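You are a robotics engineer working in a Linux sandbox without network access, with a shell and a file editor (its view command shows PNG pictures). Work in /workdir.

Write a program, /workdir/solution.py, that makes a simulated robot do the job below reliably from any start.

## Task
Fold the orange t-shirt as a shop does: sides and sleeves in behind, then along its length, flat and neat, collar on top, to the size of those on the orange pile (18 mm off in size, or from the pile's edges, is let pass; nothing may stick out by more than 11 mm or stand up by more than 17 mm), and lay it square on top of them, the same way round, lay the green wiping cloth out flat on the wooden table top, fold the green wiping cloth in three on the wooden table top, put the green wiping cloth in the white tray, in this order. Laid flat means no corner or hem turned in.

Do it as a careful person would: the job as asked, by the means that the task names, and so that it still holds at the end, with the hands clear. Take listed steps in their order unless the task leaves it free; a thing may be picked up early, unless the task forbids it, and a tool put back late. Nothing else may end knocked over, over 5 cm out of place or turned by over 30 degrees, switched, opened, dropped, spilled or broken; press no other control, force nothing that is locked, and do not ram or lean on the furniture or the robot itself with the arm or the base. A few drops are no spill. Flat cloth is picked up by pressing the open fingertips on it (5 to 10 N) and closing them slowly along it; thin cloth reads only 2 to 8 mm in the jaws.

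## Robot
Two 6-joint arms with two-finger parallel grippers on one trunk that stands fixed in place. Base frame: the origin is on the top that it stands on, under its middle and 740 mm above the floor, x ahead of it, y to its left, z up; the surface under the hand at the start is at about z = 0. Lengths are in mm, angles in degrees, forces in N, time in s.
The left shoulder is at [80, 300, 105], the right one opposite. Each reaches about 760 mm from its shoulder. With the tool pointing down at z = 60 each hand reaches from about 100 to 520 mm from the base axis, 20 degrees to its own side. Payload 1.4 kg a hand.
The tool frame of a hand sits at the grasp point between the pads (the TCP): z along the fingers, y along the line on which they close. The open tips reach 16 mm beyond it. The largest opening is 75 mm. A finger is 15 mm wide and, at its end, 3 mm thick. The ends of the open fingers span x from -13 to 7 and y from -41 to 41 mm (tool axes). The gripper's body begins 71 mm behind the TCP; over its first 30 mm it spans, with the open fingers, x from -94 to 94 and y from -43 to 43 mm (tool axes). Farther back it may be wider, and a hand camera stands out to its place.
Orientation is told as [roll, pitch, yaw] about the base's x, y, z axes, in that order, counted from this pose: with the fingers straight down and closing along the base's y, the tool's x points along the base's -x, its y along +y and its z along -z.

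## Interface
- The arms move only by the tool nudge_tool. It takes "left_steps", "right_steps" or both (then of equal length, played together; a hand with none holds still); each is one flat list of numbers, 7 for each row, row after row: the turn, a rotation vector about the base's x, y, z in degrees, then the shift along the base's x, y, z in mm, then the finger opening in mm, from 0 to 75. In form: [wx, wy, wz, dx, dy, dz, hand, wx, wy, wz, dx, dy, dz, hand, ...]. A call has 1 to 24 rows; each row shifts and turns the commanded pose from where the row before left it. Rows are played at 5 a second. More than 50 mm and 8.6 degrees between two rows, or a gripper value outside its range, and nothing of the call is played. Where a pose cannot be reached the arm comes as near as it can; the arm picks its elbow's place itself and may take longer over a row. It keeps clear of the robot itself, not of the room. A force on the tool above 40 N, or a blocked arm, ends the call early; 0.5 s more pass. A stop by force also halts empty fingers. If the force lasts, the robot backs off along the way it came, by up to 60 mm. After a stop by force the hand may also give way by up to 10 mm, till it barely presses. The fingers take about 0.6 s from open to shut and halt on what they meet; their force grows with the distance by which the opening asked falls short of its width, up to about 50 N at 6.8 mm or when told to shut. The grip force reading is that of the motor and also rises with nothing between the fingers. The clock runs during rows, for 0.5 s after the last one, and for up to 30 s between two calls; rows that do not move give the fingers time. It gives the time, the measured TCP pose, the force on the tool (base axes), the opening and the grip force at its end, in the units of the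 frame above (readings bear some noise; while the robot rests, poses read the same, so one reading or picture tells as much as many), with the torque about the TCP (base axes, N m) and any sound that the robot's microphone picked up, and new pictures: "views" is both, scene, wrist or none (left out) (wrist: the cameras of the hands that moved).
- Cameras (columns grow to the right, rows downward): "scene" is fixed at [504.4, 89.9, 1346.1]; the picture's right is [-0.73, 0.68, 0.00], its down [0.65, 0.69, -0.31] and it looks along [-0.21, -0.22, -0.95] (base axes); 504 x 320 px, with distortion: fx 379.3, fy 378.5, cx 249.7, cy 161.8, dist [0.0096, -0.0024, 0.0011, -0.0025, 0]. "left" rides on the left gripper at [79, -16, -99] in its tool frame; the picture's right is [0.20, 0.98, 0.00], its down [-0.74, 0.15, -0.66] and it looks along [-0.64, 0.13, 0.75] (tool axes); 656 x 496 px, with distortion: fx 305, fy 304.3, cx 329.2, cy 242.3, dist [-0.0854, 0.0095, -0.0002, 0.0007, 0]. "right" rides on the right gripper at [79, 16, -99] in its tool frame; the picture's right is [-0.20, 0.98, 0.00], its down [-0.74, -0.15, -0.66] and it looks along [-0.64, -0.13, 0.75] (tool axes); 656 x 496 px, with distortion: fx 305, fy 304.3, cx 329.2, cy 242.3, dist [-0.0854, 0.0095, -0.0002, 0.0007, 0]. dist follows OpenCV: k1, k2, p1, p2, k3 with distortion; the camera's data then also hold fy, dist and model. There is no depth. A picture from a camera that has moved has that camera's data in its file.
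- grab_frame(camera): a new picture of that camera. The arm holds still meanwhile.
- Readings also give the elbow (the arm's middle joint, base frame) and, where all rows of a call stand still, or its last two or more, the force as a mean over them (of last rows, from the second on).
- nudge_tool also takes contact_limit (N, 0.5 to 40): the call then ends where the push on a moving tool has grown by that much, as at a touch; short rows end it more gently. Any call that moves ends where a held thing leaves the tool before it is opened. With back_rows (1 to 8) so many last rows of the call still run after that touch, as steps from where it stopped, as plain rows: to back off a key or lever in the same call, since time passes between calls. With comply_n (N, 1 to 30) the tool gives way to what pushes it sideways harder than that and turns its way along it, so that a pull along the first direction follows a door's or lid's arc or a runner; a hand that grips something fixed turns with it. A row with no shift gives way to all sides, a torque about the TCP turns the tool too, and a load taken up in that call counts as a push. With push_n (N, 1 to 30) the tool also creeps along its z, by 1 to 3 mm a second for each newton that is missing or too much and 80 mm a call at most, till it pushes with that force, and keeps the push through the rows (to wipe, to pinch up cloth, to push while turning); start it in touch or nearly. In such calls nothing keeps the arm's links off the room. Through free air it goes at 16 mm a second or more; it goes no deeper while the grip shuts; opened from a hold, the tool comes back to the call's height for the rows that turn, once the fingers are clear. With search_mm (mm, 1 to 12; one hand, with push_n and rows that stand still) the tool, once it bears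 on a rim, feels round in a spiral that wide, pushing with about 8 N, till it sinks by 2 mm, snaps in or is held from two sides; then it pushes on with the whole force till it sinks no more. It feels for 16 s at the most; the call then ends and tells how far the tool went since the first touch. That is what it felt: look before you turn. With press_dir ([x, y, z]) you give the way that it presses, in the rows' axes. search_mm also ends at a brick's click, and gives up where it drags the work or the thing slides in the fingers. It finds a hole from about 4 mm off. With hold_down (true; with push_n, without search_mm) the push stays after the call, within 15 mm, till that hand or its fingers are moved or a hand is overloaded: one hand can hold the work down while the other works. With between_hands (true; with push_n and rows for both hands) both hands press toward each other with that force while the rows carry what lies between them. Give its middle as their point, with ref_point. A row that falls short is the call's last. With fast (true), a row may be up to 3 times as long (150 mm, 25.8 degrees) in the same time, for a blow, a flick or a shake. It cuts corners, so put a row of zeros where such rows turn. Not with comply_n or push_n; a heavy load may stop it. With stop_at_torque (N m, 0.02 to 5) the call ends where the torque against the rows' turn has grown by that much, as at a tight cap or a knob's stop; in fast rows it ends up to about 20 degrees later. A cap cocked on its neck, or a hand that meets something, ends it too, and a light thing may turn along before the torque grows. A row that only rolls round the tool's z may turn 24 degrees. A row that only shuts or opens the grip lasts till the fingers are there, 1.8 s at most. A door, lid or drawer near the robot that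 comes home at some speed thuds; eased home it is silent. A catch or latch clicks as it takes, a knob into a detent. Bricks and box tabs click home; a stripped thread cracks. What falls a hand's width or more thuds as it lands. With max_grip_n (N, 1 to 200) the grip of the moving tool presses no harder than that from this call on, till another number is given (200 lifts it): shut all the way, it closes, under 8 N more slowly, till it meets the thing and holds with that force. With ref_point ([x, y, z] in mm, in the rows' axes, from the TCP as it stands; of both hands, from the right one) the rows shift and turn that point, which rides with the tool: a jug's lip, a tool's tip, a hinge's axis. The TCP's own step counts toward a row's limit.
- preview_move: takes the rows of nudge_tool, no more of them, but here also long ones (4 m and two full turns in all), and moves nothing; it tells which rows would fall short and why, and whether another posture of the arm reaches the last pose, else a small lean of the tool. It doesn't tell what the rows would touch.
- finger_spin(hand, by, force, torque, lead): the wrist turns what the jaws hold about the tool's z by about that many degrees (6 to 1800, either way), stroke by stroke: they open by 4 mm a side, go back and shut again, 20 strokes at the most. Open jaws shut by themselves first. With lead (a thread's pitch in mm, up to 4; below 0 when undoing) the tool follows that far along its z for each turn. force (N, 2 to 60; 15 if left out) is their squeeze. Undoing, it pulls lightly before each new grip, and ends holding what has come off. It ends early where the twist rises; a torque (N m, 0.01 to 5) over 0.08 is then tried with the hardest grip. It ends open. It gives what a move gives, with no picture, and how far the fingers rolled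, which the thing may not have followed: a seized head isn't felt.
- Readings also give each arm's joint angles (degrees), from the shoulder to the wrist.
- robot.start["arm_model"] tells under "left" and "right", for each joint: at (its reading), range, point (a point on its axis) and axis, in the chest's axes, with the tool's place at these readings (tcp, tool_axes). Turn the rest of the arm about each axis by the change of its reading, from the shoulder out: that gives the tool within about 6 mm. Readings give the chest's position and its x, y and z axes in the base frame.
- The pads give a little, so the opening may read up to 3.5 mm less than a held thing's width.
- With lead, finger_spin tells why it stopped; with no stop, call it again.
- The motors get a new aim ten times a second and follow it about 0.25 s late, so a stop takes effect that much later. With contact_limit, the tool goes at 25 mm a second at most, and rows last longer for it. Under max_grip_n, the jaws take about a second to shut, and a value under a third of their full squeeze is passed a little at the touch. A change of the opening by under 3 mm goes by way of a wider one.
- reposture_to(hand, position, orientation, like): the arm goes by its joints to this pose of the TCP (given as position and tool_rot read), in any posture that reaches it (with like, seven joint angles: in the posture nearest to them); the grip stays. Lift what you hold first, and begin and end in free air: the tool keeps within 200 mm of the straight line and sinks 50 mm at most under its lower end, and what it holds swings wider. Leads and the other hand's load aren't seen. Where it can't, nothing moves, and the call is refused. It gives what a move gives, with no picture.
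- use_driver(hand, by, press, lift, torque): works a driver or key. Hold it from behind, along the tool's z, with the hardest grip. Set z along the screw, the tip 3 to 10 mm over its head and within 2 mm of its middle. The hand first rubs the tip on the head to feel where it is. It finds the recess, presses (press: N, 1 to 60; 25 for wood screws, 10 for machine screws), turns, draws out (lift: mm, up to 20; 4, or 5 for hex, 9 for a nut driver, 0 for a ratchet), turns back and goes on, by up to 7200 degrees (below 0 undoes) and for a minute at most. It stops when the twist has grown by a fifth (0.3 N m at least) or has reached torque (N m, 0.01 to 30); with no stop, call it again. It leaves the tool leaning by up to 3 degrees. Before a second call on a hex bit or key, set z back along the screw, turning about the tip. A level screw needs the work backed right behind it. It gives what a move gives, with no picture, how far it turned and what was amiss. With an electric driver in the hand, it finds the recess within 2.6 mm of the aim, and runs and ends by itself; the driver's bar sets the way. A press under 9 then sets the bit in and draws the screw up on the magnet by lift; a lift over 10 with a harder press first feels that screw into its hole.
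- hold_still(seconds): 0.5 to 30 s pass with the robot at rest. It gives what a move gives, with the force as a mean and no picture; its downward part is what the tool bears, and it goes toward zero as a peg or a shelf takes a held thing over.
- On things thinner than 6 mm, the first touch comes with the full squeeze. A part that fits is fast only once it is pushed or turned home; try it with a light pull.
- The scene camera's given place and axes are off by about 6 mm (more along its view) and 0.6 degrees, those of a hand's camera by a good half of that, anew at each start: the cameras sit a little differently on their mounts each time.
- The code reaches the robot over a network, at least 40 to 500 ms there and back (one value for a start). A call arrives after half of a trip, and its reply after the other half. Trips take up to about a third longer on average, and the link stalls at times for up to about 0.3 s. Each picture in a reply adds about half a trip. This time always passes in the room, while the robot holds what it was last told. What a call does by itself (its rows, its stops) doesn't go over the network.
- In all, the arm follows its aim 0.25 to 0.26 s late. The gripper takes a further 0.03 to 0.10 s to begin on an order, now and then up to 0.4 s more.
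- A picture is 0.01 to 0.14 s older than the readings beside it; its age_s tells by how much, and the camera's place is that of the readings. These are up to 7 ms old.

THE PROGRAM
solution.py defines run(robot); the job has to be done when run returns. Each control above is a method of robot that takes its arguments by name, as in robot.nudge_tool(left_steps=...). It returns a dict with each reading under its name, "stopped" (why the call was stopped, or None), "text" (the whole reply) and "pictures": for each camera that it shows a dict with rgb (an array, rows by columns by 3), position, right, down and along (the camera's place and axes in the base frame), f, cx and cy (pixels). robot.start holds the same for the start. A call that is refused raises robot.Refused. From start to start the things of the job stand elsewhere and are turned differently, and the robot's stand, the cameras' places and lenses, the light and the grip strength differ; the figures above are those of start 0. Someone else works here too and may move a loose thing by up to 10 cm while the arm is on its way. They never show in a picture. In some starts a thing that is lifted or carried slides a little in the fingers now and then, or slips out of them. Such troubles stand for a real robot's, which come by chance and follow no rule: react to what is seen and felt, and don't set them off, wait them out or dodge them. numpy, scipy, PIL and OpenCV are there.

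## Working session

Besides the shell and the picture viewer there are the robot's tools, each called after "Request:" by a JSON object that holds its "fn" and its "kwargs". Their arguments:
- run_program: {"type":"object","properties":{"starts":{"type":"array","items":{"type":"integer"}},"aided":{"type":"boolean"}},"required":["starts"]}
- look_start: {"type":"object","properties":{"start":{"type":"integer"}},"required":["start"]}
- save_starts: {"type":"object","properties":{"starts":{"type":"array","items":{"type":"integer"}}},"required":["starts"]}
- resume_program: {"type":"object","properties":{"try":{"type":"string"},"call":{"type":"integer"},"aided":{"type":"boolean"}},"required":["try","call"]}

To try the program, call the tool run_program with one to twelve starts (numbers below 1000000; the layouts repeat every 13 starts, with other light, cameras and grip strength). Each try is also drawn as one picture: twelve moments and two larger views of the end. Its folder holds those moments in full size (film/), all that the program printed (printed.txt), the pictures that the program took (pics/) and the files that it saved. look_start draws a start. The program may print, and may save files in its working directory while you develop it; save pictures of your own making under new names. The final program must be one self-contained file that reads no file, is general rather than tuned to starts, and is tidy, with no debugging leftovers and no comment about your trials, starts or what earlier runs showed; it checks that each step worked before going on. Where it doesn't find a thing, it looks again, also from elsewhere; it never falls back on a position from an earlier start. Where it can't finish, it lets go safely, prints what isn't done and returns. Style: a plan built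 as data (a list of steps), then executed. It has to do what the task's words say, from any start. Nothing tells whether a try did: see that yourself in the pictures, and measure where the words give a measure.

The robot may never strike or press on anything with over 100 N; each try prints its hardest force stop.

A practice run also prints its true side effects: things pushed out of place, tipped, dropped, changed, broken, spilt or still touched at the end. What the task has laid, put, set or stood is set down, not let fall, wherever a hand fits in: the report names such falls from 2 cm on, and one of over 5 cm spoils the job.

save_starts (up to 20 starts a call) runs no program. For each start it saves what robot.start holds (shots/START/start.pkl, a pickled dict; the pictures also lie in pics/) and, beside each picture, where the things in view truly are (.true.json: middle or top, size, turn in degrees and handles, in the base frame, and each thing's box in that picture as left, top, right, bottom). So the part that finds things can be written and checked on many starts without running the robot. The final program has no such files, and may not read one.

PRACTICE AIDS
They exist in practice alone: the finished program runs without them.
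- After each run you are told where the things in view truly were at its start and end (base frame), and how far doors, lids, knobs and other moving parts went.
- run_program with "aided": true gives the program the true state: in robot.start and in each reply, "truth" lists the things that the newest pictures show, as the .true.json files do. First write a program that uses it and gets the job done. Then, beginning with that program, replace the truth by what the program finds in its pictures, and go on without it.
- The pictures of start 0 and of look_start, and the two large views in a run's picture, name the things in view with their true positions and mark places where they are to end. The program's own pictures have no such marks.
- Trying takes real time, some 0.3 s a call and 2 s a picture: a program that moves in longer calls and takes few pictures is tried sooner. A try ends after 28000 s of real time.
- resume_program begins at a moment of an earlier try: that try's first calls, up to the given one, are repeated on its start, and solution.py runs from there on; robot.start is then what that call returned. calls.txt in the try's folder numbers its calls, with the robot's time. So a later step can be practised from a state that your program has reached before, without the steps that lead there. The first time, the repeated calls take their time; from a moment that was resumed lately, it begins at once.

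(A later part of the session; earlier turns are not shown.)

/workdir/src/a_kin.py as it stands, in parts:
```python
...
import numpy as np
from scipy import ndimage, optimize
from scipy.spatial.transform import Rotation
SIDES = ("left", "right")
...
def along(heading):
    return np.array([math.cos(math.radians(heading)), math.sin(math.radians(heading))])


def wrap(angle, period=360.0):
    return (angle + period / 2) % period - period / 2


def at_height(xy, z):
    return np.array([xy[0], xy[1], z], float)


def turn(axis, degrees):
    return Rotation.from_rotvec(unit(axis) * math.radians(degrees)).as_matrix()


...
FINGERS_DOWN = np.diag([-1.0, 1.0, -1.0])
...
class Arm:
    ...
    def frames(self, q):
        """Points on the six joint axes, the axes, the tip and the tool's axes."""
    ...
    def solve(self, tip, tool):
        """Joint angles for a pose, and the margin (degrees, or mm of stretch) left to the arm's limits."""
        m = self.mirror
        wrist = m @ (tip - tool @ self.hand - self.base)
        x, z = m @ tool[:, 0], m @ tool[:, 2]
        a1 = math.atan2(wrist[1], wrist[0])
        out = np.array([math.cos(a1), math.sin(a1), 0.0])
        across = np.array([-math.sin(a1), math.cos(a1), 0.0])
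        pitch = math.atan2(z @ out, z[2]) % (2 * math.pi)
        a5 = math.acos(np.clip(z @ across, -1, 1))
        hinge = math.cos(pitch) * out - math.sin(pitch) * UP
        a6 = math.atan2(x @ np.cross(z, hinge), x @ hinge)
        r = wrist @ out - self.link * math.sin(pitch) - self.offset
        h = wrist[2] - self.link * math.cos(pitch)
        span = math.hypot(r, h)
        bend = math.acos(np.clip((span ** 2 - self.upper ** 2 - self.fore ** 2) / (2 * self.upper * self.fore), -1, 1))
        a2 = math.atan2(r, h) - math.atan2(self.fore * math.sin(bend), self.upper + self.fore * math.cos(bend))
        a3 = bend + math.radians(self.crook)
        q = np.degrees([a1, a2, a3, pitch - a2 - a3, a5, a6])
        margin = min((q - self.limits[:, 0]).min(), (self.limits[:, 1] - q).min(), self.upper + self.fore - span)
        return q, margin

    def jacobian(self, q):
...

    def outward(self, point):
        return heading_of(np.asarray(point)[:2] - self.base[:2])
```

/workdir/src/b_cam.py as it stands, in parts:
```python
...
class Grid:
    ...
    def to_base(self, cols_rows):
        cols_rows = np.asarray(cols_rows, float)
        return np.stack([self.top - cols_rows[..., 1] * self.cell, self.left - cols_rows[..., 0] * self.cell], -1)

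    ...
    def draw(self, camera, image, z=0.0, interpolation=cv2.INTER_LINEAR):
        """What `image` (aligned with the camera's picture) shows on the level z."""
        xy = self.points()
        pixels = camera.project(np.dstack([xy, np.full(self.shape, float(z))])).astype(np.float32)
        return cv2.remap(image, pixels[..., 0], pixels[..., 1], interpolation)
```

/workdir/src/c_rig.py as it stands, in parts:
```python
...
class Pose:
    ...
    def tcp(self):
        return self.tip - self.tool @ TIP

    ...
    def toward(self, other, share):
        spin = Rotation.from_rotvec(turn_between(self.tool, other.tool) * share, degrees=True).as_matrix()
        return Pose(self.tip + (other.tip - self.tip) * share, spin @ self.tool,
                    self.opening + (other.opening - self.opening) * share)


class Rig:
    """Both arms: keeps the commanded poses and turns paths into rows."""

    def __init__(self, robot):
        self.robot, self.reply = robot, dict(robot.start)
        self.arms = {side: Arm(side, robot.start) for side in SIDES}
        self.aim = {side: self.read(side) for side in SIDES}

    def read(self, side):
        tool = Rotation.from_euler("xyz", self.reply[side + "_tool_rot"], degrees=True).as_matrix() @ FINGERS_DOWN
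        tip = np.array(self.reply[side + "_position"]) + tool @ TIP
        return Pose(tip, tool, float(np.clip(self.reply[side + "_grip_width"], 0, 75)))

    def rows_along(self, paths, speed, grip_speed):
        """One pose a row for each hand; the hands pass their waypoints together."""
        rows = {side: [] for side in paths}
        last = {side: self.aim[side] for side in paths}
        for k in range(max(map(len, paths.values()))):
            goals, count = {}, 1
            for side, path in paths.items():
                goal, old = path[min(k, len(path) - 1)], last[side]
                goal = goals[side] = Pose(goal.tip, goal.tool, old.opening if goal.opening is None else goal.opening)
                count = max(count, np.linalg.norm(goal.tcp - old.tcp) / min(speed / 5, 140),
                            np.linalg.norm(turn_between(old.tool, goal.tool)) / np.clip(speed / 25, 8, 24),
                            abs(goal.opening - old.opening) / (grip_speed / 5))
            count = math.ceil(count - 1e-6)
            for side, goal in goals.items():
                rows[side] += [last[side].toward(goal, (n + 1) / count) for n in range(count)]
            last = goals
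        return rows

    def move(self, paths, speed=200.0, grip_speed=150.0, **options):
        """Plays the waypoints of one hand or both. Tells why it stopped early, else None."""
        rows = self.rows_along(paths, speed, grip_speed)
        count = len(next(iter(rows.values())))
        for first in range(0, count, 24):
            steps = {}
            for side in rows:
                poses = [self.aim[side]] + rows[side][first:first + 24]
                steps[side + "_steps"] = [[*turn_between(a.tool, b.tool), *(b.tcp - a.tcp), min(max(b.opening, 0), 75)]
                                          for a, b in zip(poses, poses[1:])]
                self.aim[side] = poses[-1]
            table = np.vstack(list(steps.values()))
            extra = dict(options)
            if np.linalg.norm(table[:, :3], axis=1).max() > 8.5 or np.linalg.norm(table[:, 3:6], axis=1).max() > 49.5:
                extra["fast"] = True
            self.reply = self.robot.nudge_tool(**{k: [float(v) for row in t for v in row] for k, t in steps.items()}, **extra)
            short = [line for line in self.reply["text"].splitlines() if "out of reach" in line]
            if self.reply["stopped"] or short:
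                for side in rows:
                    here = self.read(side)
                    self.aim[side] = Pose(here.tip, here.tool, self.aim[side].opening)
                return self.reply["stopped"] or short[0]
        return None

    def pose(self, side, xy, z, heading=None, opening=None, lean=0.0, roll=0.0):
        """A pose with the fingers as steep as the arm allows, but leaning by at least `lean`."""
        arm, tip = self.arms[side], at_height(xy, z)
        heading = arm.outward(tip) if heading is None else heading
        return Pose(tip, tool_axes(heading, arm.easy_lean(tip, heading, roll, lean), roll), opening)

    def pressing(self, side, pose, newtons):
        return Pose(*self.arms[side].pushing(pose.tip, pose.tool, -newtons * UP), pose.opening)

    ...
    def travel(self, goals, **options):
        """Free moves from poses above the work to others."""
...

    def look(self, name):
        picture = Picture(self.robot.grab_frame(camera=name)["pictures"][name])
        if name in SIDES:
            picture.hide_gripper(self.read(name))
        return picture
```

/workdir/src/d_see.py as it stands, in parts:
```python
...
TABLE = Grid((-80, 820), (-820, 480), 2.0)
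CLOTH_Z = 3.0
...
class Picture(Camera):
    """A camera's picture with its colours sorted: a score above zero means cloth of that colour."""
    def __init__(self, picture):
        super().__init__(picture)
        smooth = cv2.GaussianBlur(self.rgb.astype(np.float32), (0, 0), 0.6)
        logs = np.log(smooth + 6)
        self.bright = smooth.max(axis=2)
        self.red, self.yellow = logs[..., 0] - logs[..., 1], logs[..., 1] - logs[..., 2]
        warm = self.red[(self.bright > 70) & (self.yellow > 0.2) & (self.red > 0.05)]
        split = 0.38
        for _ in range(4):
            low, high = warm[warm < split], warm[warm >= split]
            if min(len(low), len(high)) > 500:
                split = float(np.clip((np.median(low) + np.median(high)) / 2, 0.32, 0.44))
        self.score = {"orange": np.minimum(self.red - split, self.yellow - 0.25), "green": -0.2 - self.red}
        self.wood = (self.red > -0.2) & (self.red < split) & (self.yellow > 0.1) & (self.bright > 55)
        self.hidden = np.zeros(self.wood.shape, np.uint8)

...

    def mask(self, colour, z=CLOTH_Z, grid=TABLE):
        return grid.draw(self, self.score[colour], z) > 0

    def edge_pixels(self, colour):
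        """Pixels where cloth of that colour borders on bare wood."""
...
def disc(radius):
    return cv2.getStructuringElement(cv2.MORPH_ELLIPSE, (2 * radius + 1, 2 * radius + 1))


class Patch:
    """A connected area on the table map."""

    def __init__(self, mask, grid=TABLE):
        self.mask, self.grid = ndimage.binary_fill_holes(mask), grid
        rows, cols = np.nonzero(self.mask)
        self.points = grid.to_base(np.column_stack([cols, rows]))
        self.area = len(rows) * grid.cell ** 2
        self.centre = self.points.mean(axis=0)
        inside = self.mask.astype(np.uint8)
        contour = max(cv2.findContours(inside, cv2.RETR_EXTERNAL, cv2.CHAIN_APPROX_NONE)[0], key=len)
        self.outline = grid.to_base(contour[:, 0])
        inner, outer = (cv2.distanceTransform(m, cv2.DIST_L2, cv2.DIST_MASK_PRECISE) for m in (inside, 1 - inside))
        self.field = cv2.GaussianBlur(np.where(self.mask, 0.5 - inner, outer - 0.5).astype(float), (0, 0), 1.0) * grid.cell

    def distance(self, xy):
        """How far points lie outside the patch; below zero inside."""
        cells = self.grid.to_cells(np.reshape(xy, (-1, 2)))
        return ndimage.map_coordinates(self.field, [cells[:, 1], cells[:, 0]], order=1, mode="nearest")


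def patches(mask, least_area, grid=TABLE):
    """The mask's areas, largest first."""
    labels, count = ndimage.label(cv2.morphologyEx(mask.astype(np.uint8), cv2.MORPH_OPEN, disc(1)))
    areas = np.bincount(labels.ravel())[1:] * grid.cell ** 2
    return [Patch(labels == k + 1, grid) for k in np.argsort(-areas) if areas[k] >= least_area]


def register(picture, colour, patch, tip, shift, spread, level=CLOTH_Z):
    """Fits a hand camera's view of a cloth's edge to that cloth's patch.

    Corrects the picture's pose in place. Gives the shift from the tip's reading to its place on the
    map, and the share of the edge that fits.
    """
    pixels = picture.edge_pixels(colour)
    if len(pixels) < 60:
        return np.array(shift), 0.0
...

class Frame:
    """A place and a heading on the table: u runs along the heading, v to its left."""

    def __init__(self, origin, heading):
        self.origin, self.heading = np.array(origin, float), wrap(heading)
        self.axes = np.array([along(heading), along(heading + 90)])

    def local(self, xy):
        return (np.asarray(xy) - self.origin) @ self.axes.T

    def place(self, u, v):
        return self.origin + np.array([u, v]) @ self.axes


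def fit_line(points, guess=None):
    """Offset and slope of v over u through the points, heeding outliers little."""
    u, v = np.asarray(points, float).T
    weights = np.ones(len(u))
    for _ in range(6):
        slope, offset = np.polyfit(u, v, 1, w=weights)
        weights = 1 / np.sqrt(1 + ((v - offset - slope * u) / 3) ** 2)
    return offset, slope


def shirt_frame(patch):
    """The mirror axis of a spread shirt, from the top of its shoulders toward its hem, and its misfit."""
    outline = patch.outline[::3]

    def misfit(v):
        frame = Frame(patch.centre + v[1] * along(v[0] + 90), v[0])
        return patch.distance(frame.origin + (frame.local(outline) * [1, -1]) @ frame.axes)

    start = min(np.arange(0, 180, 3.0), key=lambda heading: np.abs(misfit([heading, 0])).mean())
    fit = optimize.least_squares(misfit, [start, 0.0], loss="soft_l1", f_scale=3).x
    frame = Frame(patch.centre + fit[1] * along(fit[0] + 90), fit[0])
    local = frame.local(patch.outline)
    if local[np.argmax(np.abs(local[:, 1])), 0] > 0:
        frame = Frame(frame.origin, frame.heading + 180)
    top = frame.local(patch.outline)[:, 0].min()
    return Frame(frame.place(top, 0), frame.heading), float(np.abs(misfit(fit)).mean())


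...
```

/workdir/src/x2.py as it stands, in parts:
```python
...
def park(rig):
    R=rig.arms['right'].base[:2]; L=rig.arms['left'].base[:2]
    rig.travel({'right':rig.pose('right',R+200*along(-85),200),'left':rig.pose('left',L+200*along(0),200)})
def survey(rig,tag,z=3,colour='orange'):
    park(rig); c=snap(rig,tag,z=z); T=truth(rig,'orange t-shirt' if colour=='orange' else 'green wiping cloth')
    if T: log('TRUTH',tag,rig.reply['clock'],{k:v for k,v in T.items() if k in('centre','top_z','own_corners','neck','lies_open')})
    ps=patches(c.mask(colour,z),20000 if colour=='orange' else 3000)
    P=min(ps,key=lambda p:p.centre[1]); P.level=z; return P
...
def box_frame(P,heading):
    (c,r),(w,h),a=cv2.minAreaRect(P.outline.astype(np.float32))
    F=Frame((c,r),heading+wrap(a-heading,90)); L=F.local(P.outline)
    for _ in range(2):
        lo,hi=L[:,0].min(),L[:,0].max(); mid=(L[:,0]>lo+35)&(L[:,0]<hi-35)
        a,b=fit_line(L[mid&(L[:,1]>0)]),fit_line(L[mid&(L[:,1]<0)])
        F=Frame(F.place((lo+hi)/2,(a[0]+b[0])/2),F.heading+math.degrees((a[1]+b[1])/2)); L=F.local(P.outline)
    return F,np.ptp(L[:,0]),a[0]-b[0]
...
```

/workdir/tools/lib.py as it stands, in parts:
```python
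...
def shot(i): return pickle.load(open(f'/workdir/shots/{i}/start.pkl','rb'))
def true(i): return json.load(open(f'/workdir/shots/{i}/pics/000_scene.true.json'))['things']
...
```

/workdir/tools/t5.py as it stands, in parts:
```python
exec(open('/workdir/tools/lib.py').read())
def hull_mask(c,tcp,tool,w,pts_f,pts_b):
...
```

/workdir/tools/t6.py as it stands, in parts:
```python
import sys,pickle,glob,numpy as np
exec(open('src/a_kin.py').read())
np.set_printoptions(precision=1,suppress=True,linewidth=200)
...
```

View /workdir/v/a.png

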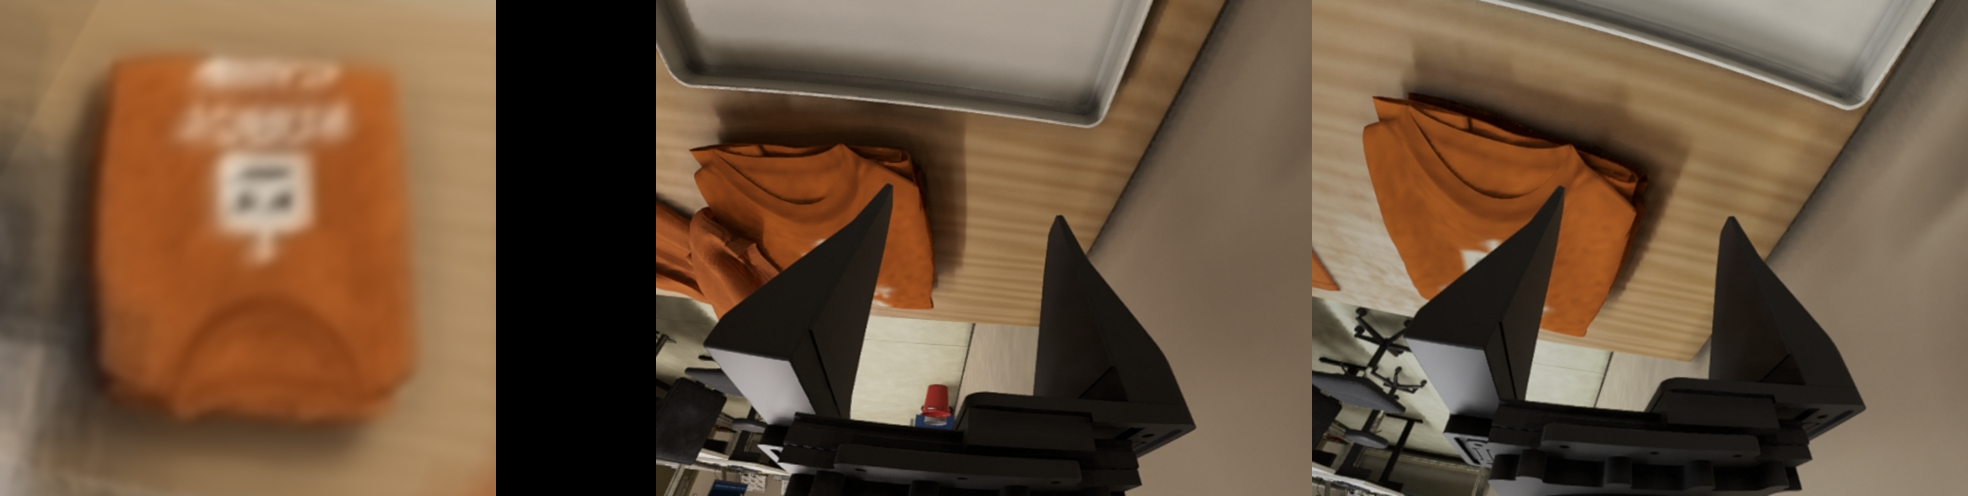

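```bash
cd /workdir; mkdir -p old; cp -r src old/src_012; python3 - <<'E'
s=open('src/a_kin.py').read()
s=s.replace('''        margin = min((q - self.limits[:, 0]).min(), (self.limits[:, 1] - q).min(), self.upper + self.fore - span)
        return q, margin
''','''        room = np.minimum(q - self.limits[:, 0], self.limits[:, 1] - q)
        return q, min(room[:5].min(), self.upper + self.fore - span)
''')
s=s.replace('''"""Joint angles for a pose, and the margin (degrees, or mm of stretch) left to the arm's limits."""''','''"""Joint angles for a pose, and the margin (degrees, or mm of stretch) that the first five joints have left."""''')
s=s.replace('''    def outward(self, point):''','''    def eased(self, tip, tool, margin=6.0):
        """The tool's axes, tilted away from the shoulder no more than the arm needs to get there."""
        hinge, best, most = at_height(along(self.outward(tip) - 90), 0), tool, -math.inf
        for tilt in np.arange(0, 91, 1.5):
            tilted = turn(hinge, tilt) @ tool
            room = self.solve(tip, tilted)[1]
            if room >= margin:
                return tilted
            if room > most:
                best, most = tilted, room
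        return best

    def nearest(self, tip, tool, margin=2.5):
        """The pose itself if it is within reach, else one close to it that is."""
        tool = self.eased(tip, tool, margin)
        q, room = self.solve(tip, tool)
        low, high = self.limits[:, 0] + margin, self.limits[:, 1] - margin
        if room >= margin and low[5] <= q[5] <= high[5]:
            return tip, tool
        low[2] = self.crook + 11
        return self.frames(np.clip(q, low, high))[2:]

    def outward(self, point):''')
open('src/a_kin.py','w').write(s)

s=open('src/c_rig.py').read()
s=s.replace('''        self.aim = {side: self.read(side) for side in SIDES}

''','''        self.aim = {side: self.read(side) for side in SIDES}
        self.adrift = set()
        self.offsets = Offsets()

''',1)
s=s.replace('''                rows[side] += [last[side].toward(goal, (n + 1) / count) for n in range(count)]
''','''                for n in range(count):
                    row = last[side].toward(goal, (n + 1) / count)
                    rows[side].append(Pose(*self.arms[side].nearest(row.tip, row.tool), row.opening))
''')
s=s.replace("min(speed / 5, 140)","min(speed / 5, 120)").replace("np.clip(speed / 25, 8, 24)","np.clip(speed / 25, 8, 20)")
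s=s.replace('''                    self.aim[side] = Pose(here.tip, here.tool, self.aim[side].opening)
''','''                    self.aim[side] = Pose(here.tip, here.tool, self.aim[side].opening)
                self.adrift |= set(rows)
''')
s=s.replace('''    def pressing(self''','''    def tilted(self, side, xy, z, tool, opening=None):
        """A pose with the given axes, tilted as far as its reach demands."""
        tip = at_height(xy, z)
        return Pose(tip, self.arms[side].eased(tip, tool), opening)

    def contact(self, side, xy):
        """What the tip's height reads when it touches the table; the arm sags as it stretches."""
        return 2 + 6 * (np.linalg.norm(np.asarray(xy)[:2] - self.arms[side].base[:2]) / 600) ** 2

    def pressing(self''')
s=s.replace('''    def look(self, name):''','''    def park(self, sides=SIDES):
        """Draws the arms back from the table's middle, out of the scene camera's way."""
        goals = {side: self.pose(side, self.arms[side].base[:2] + 200 * along(PARKED[side]), 200) for side in sides}
        goals = {side: goal for side, goal in goals.items() if np.linalg.norm(goal.tip - self.aim[side].tip) > 1}
        if goals:
            self.travel(goals)
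        for side in self.adrift & set(goals):
            goal = goals[side]
            joints = np.insert(self.arms[side].solve(goal.tip, goal.tool)[0], 2, 0.0)
            angles = Rotation.from_matrix(goal.tool @ FINGERS_DOWN).as_euler("xyz", degrees=True)
            self.reply = self.robot.reposture_to(hand=side, position=goal.tcp.tolist(), orientation=angles.tolist(),
                                                 like=joints.tolist())
            self.aim[side] = Pose(goal.tip, goal.tool, self.aim[side].opening)
            self.adrift.discard(side)

    def look(self, name):''')
s=s.replace('''class Rig:''','''class Offsets:
    """How far the scene camera's map lies from each hand's readings, learnt from the hand cameras.

    A Gaussian process: both hands share the scene camera's error, and each adds its own.
    """

    MIDDLE = np.array([400.0, -200.0])

    def __init__(self):
        self.samples = []

    def add(self, side, xy, shift):
        self.samples.append((side, np.array(xy), np.array(shift)))

    def covariance(self, side_a, a, side_b, b):
        linear = 0.018 ** 2 * ((a - self.MIDDLE) @ (b - self.MIDDLE))
        own = 5 ** 2 + linear + 3 ** 2 * math.exp(-np.sum((a - b) ** 2) / (2 * 150 ** 2))
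        return 12 ** 2 + linear + (side_a == side_b) * own

    def at(self, side, xy):
        """The shift from reading to map there, and how unsure it is."""
        if not self.samples:
            return np.zeros(2), 18.0
        xy = np.array(xy[:2], float)
        known = np.array([[self.covariance(*a[:2], *b[:2]) for b in self.samples] for a in self.samples])
        link = np.array([self.covariance(side, xy, *a[:2]) for a in self.samples])
        weights = np.linalg.solve(known + 9 * np.eye(len(link)), link)
        doubt = max(self.covariance(side, xy, side, xy) - weights @ link, 0)
        return weights @ np.array([a[2] for a in self.samples]), math.sqrt(doubt + 25)

    def to_arm(self, side, xy):
        return np.array(xy[:2]) - self.at(side, xy)[0]


PARKED = {"left": 0.0, "right": -85.0}


class Rig:''')
open('src/c_rig.py','w').write(s)

s=open('src/d_see.py').read()
a=s.index('def register('); b=s.index('class Frame:')
s=s[:a]+s[b:]
s=s.replace('''    def __init__(self, mask, grid=TABLE):
        self.mask, self.grid = ndimage.binary_fill_holes(mask), grid
''','''    pose = doubt = np.zeros(0)

    def __init__(self, mask, colour, level, grid=TABLE):
        self.mask, self.colour, self.level, self.grid = ndimage.binary_fill_holes(mask), colour, level, grid
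''')
s=s.replace('''    def distance(self, xy):
        """How far points''','''    def distance(self, xy, eye=None, pose=None):
        """How far points''')
a=s.index('def patches('); b=s.index('class Frame:')
s=s[:a]+s[b:]
s=s.replace('''    def mask(self, colour, z=CLOTH_Z, grid=TABLE):
        return grid.draw(self, self.score[colour], z) > 0
''','''    def patches(self, colour, level, least_area):
        """The areas of that colour on the table map, largest first."""
        mask = (TABLE.draw(self, self.score[colour], level) > 0).astype(np.uint8)
        labels, _ = ndimage.label(cv2.morphologyEx(mask, cv2.MORPH_OPEN, disc(1)))
        areas = np.bincount(labels.ravel())[1:] * TABLE.cell ** 2
        return [Patch(labels == k + 1, colour, level) for k in np.argsort(-areas) if areas[k] >= least_area]
''')
s=s.replace('def fit_line(points, guess=None):','def fit_line(points):')
s=s.replace('''def shirt_frame(''','''def box_frame(patch, heading):
    """The middle and axis of a roughly oblong patch, within 45 degrees of `heading`, its length and its width."""
    centre, _, angle = cv2.minAreaRect(patch.outline.astype(np.float32))
    frame = Frame(centre, heading + wrap(angle - heading, 90))
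    for _ in range(2):
        local = frame.local(patch.outline)
        low, high = local[:, 0].min(), local[:, 0].max()
        inset = min(35, (high - low) / 4)
        sides = local[(local[:, 0] > low + inset) & (local[:, 0] < high - inset)]
        left, right = fit_line(sides[sides[:, 1] > 0]), fit_line(sides[sides[:, 1] < 0])
        frame = Frame(frame.place((low + high) / 2, (left[0] + right[0]) / 2),
                      frame.heading + math.degrees((left[1] + right[1]) / 2))
    return frame, np.ptp(frame.local(patch.outline)[:, 0]), left[0] - right[0]


class Block:
    """An upright prism on the table whose outline is known and whose pose (x, y, heading) is sought."""

    doubt = np.array([25.0, 25.0, 8.0])

    def __init__(self, colour, half_outline, foot, level):
        half = np.array(half_outline, float)
        self.colour, self.foot, self.level = colour, foot, level
        self.shape, self.pose = np.vstack([half, half[::-1] * [1, -1]]), None
        self.length, self.width = np.ptp(self.shape, axis=0)

    @property
    def frame(self):
        return Frame(self.pose[:2], self.pose[2])

    def distance(self, xy, eye, pose):
        """How far points on the top's level lie outside the prism as it looks from the eye."""
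        frame = Frame(pose[:2], pose[2])
        eye_xy = frame.local(eye[:2])
        foot = eye_xy + (self.shape - eye_xy) * (eye[2] - self.level) / (eye[2] - self.foot)
        sides = spatial.ConvexHull(np.vstack([self.shape, foot])).equations
        return (frame.local(xy) @ sides[:, :2].T + sides[:, 2]).max(axis=1)

    def search(self, inside, outside, headings):
        """Takes the pose that best agrees with two masks of the table map; gives the share of it that was seen."""
        evidence = (inside.astype(np.float32) - outside)[::2, ::2]
        reach = int(np.linalg.norm(self.shape, axis=1).max() / (2 * TABLE.cell)) + 10
        best = -math.inf
        for heading in headings:
            cells = reach - (self.shape @ Frame((0, 0), heading).axes)[:, ::-1] / (2 * TABLE.cell)
            body = cv2.fillPoly(np.zeros((2 * reach + 1,) * 2, np.uint8), [np.round(cells).astype(np.int32)], 1)
            ring = cv2.dilate(body, disc(4)) - body
            votes = cv2.filter2D(evidence, -1, body - 0.5 * ring.astype(np.float32), borderType=cv2.BORDER_CONSTANT)
            row, col = np.unravel_index(np.argmax(votes), votes.shape)
            if votes[row, col] / body.sum() > best:
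                best, self.pose = votes[row, col] / body.sum(), np.array([*TABLE.to_base([2 * col, 2 * row]), heading])
        return best


class Sighting:
    """The edges of one colour in a picture, as rays from a camera whose pose is only roughly known.

    Its error is a shift and a turn about `pivot`. The shift takes a hand's readings to the map.
    """

    def __init__(self, picture, colour, pivot=None, shift=(0, 0), spread=0.0):
        pixels = picture.edge_pixels(colour)
        self.rays = picture.rays(pixels) if len(pixels) else np.zeros((0, 3))
        self.position, self.spread, self.fit = picture.position, spread, 0.0
        self.pivot = picture.position if pivot is None else pivot
        self.error = np.array([*shift, 0, 0, 0, 0], float)
        self.doubt = np.full(6, 1e-3) if pivot is None else np.array([spread, spread, 5, 2.5, 2.5, 2.0])

    @property
    def shift(self):
        return self.error[:2]

    def cast(self, level, error=None, chosen=slice(None)):
        """Where the rays meet a level, and the eye that they come from."""
        error = self.error if error is None else error
        spin = Rotation.from_rotvec(error[3:], degrees=True).as_matrix()
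        eye, rays = self.pivot + error[:3] + spin @ (self.position - self.pivot), self.rays[chosen] @ spin.T
        return (eye + rays * ((level - eye[2]) / np.minimum(rays[:, 2:], -0.05)))[:, :2], eye


def align(thing, sightings):
    """Fits sightings to a patch or a block; a block's pose is fitted with them. Sets each one's share that fits."""
    parts = []
    for sighting in sightings:
        points, eye = sighting.cast(thing.level)
        if len(points) >= 30:
            by_hand = sighting.spread > 0
            far = np.linalg.norm(points - sighting.pivot[:2], axis=1) * by_hand
            gate = 25 + 1.5 * sighting.spread + 0.1 * far
            chosen = np.nonzero((far < 330) & (np.abs(thing.distance(points, eye, thing.pose)) < gate))[0]
            if len(chosen) >= 30:
                chosen = chosen[::max(1, len(chosen) // 300)]
                parts.append((sighting, chosen, 1.5 + far[chosen] / 100 + 1.5 * (not by_hand)))
    if not parts:
        return

    def gaps(values, k):
        sighting, chosen, noise = parts[k]
        return thing.distance(*sighting.cast(thing.level, values[6 * k:6 * k + 6], chosen), values[6 * len(parts):]) / noise

    def misfit(values, reach):
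        every = [gaps(values, k) for k in range(len(parts))]
        softened = [math.sqrt(40 / len(e)) * np.sign(e) * reach * np.sqrt(np.log1p((e / reach) ** 2)) for e in every]
        return np.concatenate(softened + [(values - prior) / doubt])

    values = prior = np.concatenate([part[0].error for part in parts] + [thing.pose])
    doubt = np.concatenate([part[0].doubt for part in parts] + [thing.doubt])
    for reach in (8.0, 3.0, 1.5):
        values = optimize.least_squares(misfit, values, x_scale=doubt, max_nfev=20, args=(reach,)).x
    for k, (sighting, _, _) in enumerate(parts):
        sighting.error, sighting.fit = values[6 * k:6 * k + 6], float(np.mean(np.abs(gaps(values, k)) < 2))
    thing.pose = values[6 * len(parts):]


def shirt_frame(''')
s=s.replace('''"green": -0.2 - self.red}''','''"green": -0.2 - self.red}''')
open('src/d_see.py','w').write(s)
s=open('src/a_kin.py').read().replace("from scipy import ndimage, optimize","from scipy import ndimage, optimize, spatial"); open('src/a_kin.py','w').write(s)
E
cat > tools/t7.py <<'E'
exec(open('tools/lib.py').read())
import time
PILE=[(122,88),(100,96),(50,103),(-10,107),(-75,108),(-102,98),(-120,84)]
ims=[]
for i in range(40):
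    p=Picture(shot(i)['pictures']['scene']); TT=true(i); T=[t for t in TT if t['name'].startswith('folded') and t['centre'][2]>20][0]
    S=[t for t in TT if t['name'].startswith('orange t')][0]
    t0=time.process_time()
    ps=p.patches('orange',3,3000); F,_=shirt_frame(ps[0])
    B=Block('orange',PILE,6,33); ps=p.patches('orange',33,3000)
    inside=np.any([q.mask for q in ps[1:]],axis=0); wood=TABLE.draw(p,p.wood.astype(np.uint8),33,0)>0
    seen=B.search(inside,wood&~inside,np.arange(-30,31,3)); p0=B.pose.copy()
    sg=Sighting(p,'orange'); align(B,[sg])
    e=F.place(11,0)-S['neck'][:2]
    print(i,round(seen,2),round(sg.fit,2),'search',p0-[*T['centre'][:2],T['yaw']-90],'fit',B.pose-[*T['centre'][:2],T['yaw']-90],'neck err',e,round(time.process_time()-t0,2))
E
python3 tools/t7.py
```

```text
0 0.54 0.87 search [-14.   3.  -2.] fit [-13.5   4.8  -0.8] neck err [240.7 256. ] 0.26
1 0.59 0.98 search [ 5. -4. -1.] fit [ 5.3 -2.3  0.1] neck err [ 190.9 -194.7] 0.22
2 0.36 1.0 search [-9.  7.  0.] fit [-9.6  8.3  1. ] neck err [ 196.6 -169.9] 0.22
3 1.0 0.84 search [13.  9. -1.] fit [17.8 11.5  0.1] neck err [ 9.9 61.2] 0.23
4 0.95 0.78 search [-2. 23. -1.] fit [ 3.4 22.6 -1. ] neck err [-1.5 57.1] 0.24
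5 0.83 0.68 search [12.  5.  1.] fit [17.6  9.7 -0.3] neck err [ 9.1 15.3] 0.24
6 0.88 0.67 search [ 0. 10. -2.] fit [13.2 13.2 -1.6] neck err [-0.3 53.7] 0.22
7 0.87 0.8 search [ 2. -3. -1.] fit [ 5.9 -1.6  0.1] neck err [-1.1 34. ] 0.21
8 0.74 0.76 search [-8.  8.  2.] fit [-4.8  7.9  0.5] neck err [-11.1  38.9] 0.21
9 0.98 0.77 search [2. 7. 0.] fit [ 9.   9.1 -0.3] neck err [492.6  34.7] 0.24
10 0.82 0.68 search [16. 10. -1.] fit [24.8 16.4 -0.4] neck err [ 228.8 -126.1] 0.24
11 0.55 0.98 search [ 0. -1. -1.] fit [-0.1 -1.3  0.6] neck err [ 208.5 -179. ] 0.21
12 0.39 1.0 search [1. 7. 0.] fit [ 1.5 11.4  1.5] neck err [ 219.5 -159.1] 0.24
13 0.52 0.9 search [ 6. 11.  1.] fit [ 5.9 13.7  0.2] neck err [254.9 268.3] 0.21
14 0.87 0.8 search [-11.   4.  -1.] fit [-6.6  6.6  0.5] neck err [252.5 257.5] 0.22
15 0.76 0.69 search [-1. 15.  0.] fit [ 6.7 18.9  2.3] neck err [ 2.5 40.4] 0.23
16 0.71 0.73 search [-3. -3.  2.] fit [ 1.9 -2.5  1.6] neck err [482.6  33.4] 0.25
17 0.92 0.76 search [-6.  3. -1.] fit [ 0.2  4.7 -0.3] neck err [-1.2 37.2] 0.21
18 0.95 0.79 search [-12.   5.   1.] fit [-5.3  6.7 -1.3] neck err [-10.1  53.3] 0.21
19 0.82 0.62 search [-12.  14.   1.] fit [-6.5 16.5  1.6] neck err [-8.8 56.9] 0.21
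20 0.64 0.69 search [-6.  1. -1.] fit [ 2.8  4.1 -0.1] neck err [-0.6 52. ] 0.2
21 0.57 0.73 search [20. 16. -4.] fit [26.6 21.3 -0.9] neck err [17.  58.2] 0.21
22 0.93 0.79 search [ 2. -9. -3.] fit [ 6.1 -7.5 -0.9] neck err [-4.8 22.7] 0.21
23 0.73 0.79 search [  0. -10.  -1.] fit [ 2.  -7.9  0. ] neck err [-1.3 28.8] 0.22
24 0.94 0.83 search [-8. -5. -1.] fit [-4.1 -4.2 -0.2] neck err [-8.6 37.4] 0.21
25 0.4 0.94 search [ 5. -5.  0.] fit [ 5.5 -4.   1.3] neck err [ 4.2 25. ] 0.2
26 0.94 0.7 search [ 6.  3. -2.] fit [17.2  1.3 -0.1] neck err [11.  -0.9] 0.21
27 0.8 0.7 search [-7.  0. -1.] fit [-1.  4.  0.] neck err [-3.8 27. ] 0.22
28 0.79 0.73 search [-1. 11.  0.] fit [ 4.4 14.9  2. ] neck err [ 0.7 54.6] 0.21
29 0.99 0.75 search [13. 21. -4.] fit [24.3 20.   0.1] neck err [15.5 22.5] 0.22
30 0.45 0.98 search [18.  7. -1.] fit [18.1  9.6 -0.3] neck err [ 230.4 -185.1] 0.2
31 0.96 0.8 search [-4.  5.  1.] fit [ 0.6  8.4 -0.9] neck err [-4.5 49.9] 0.21
32 0.81 0.72 search [-4. 10. -2.] fit [2.  9.1 1.2] neck err [ 0.6 43.7] 0.23
33 0.91 0.8 search [-10.  17.  -1.] fit [-3.5 16.2 -1.2] neck err [-12.   68.4] 0.2
34 0.72 0.75 search [-4. -4.  2.] fit [ 2.4 -0.6  2.2] neck err [ 1.3 18.9] 0.19
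35 0.92 0.73 search [-2. -5.  0.] fit [ 3.2 -3.8 -0.6] neck err [-2.6 19.8] 0.2
36 0.69 0.75 search [16. 18. -1.] fit [18.2 19.1  1.3] neck err [17.  53.1] 0.2
37 0.98 0.72 search [-8.  3. -1.] fit [-1.7  2.5  0.7] neck err [ 227.  -157.9] 0.23
38 0.73 0.87 search [5. 7. 0.] fit [5.6 7.5 0.4] neck err [-1.4 27.7] 0.2
39 0.93 0.75 search [ 2. -1.  1.] fit [ 5.  -0.   0.3] neck err [ 4.  20.4] 0.22
```

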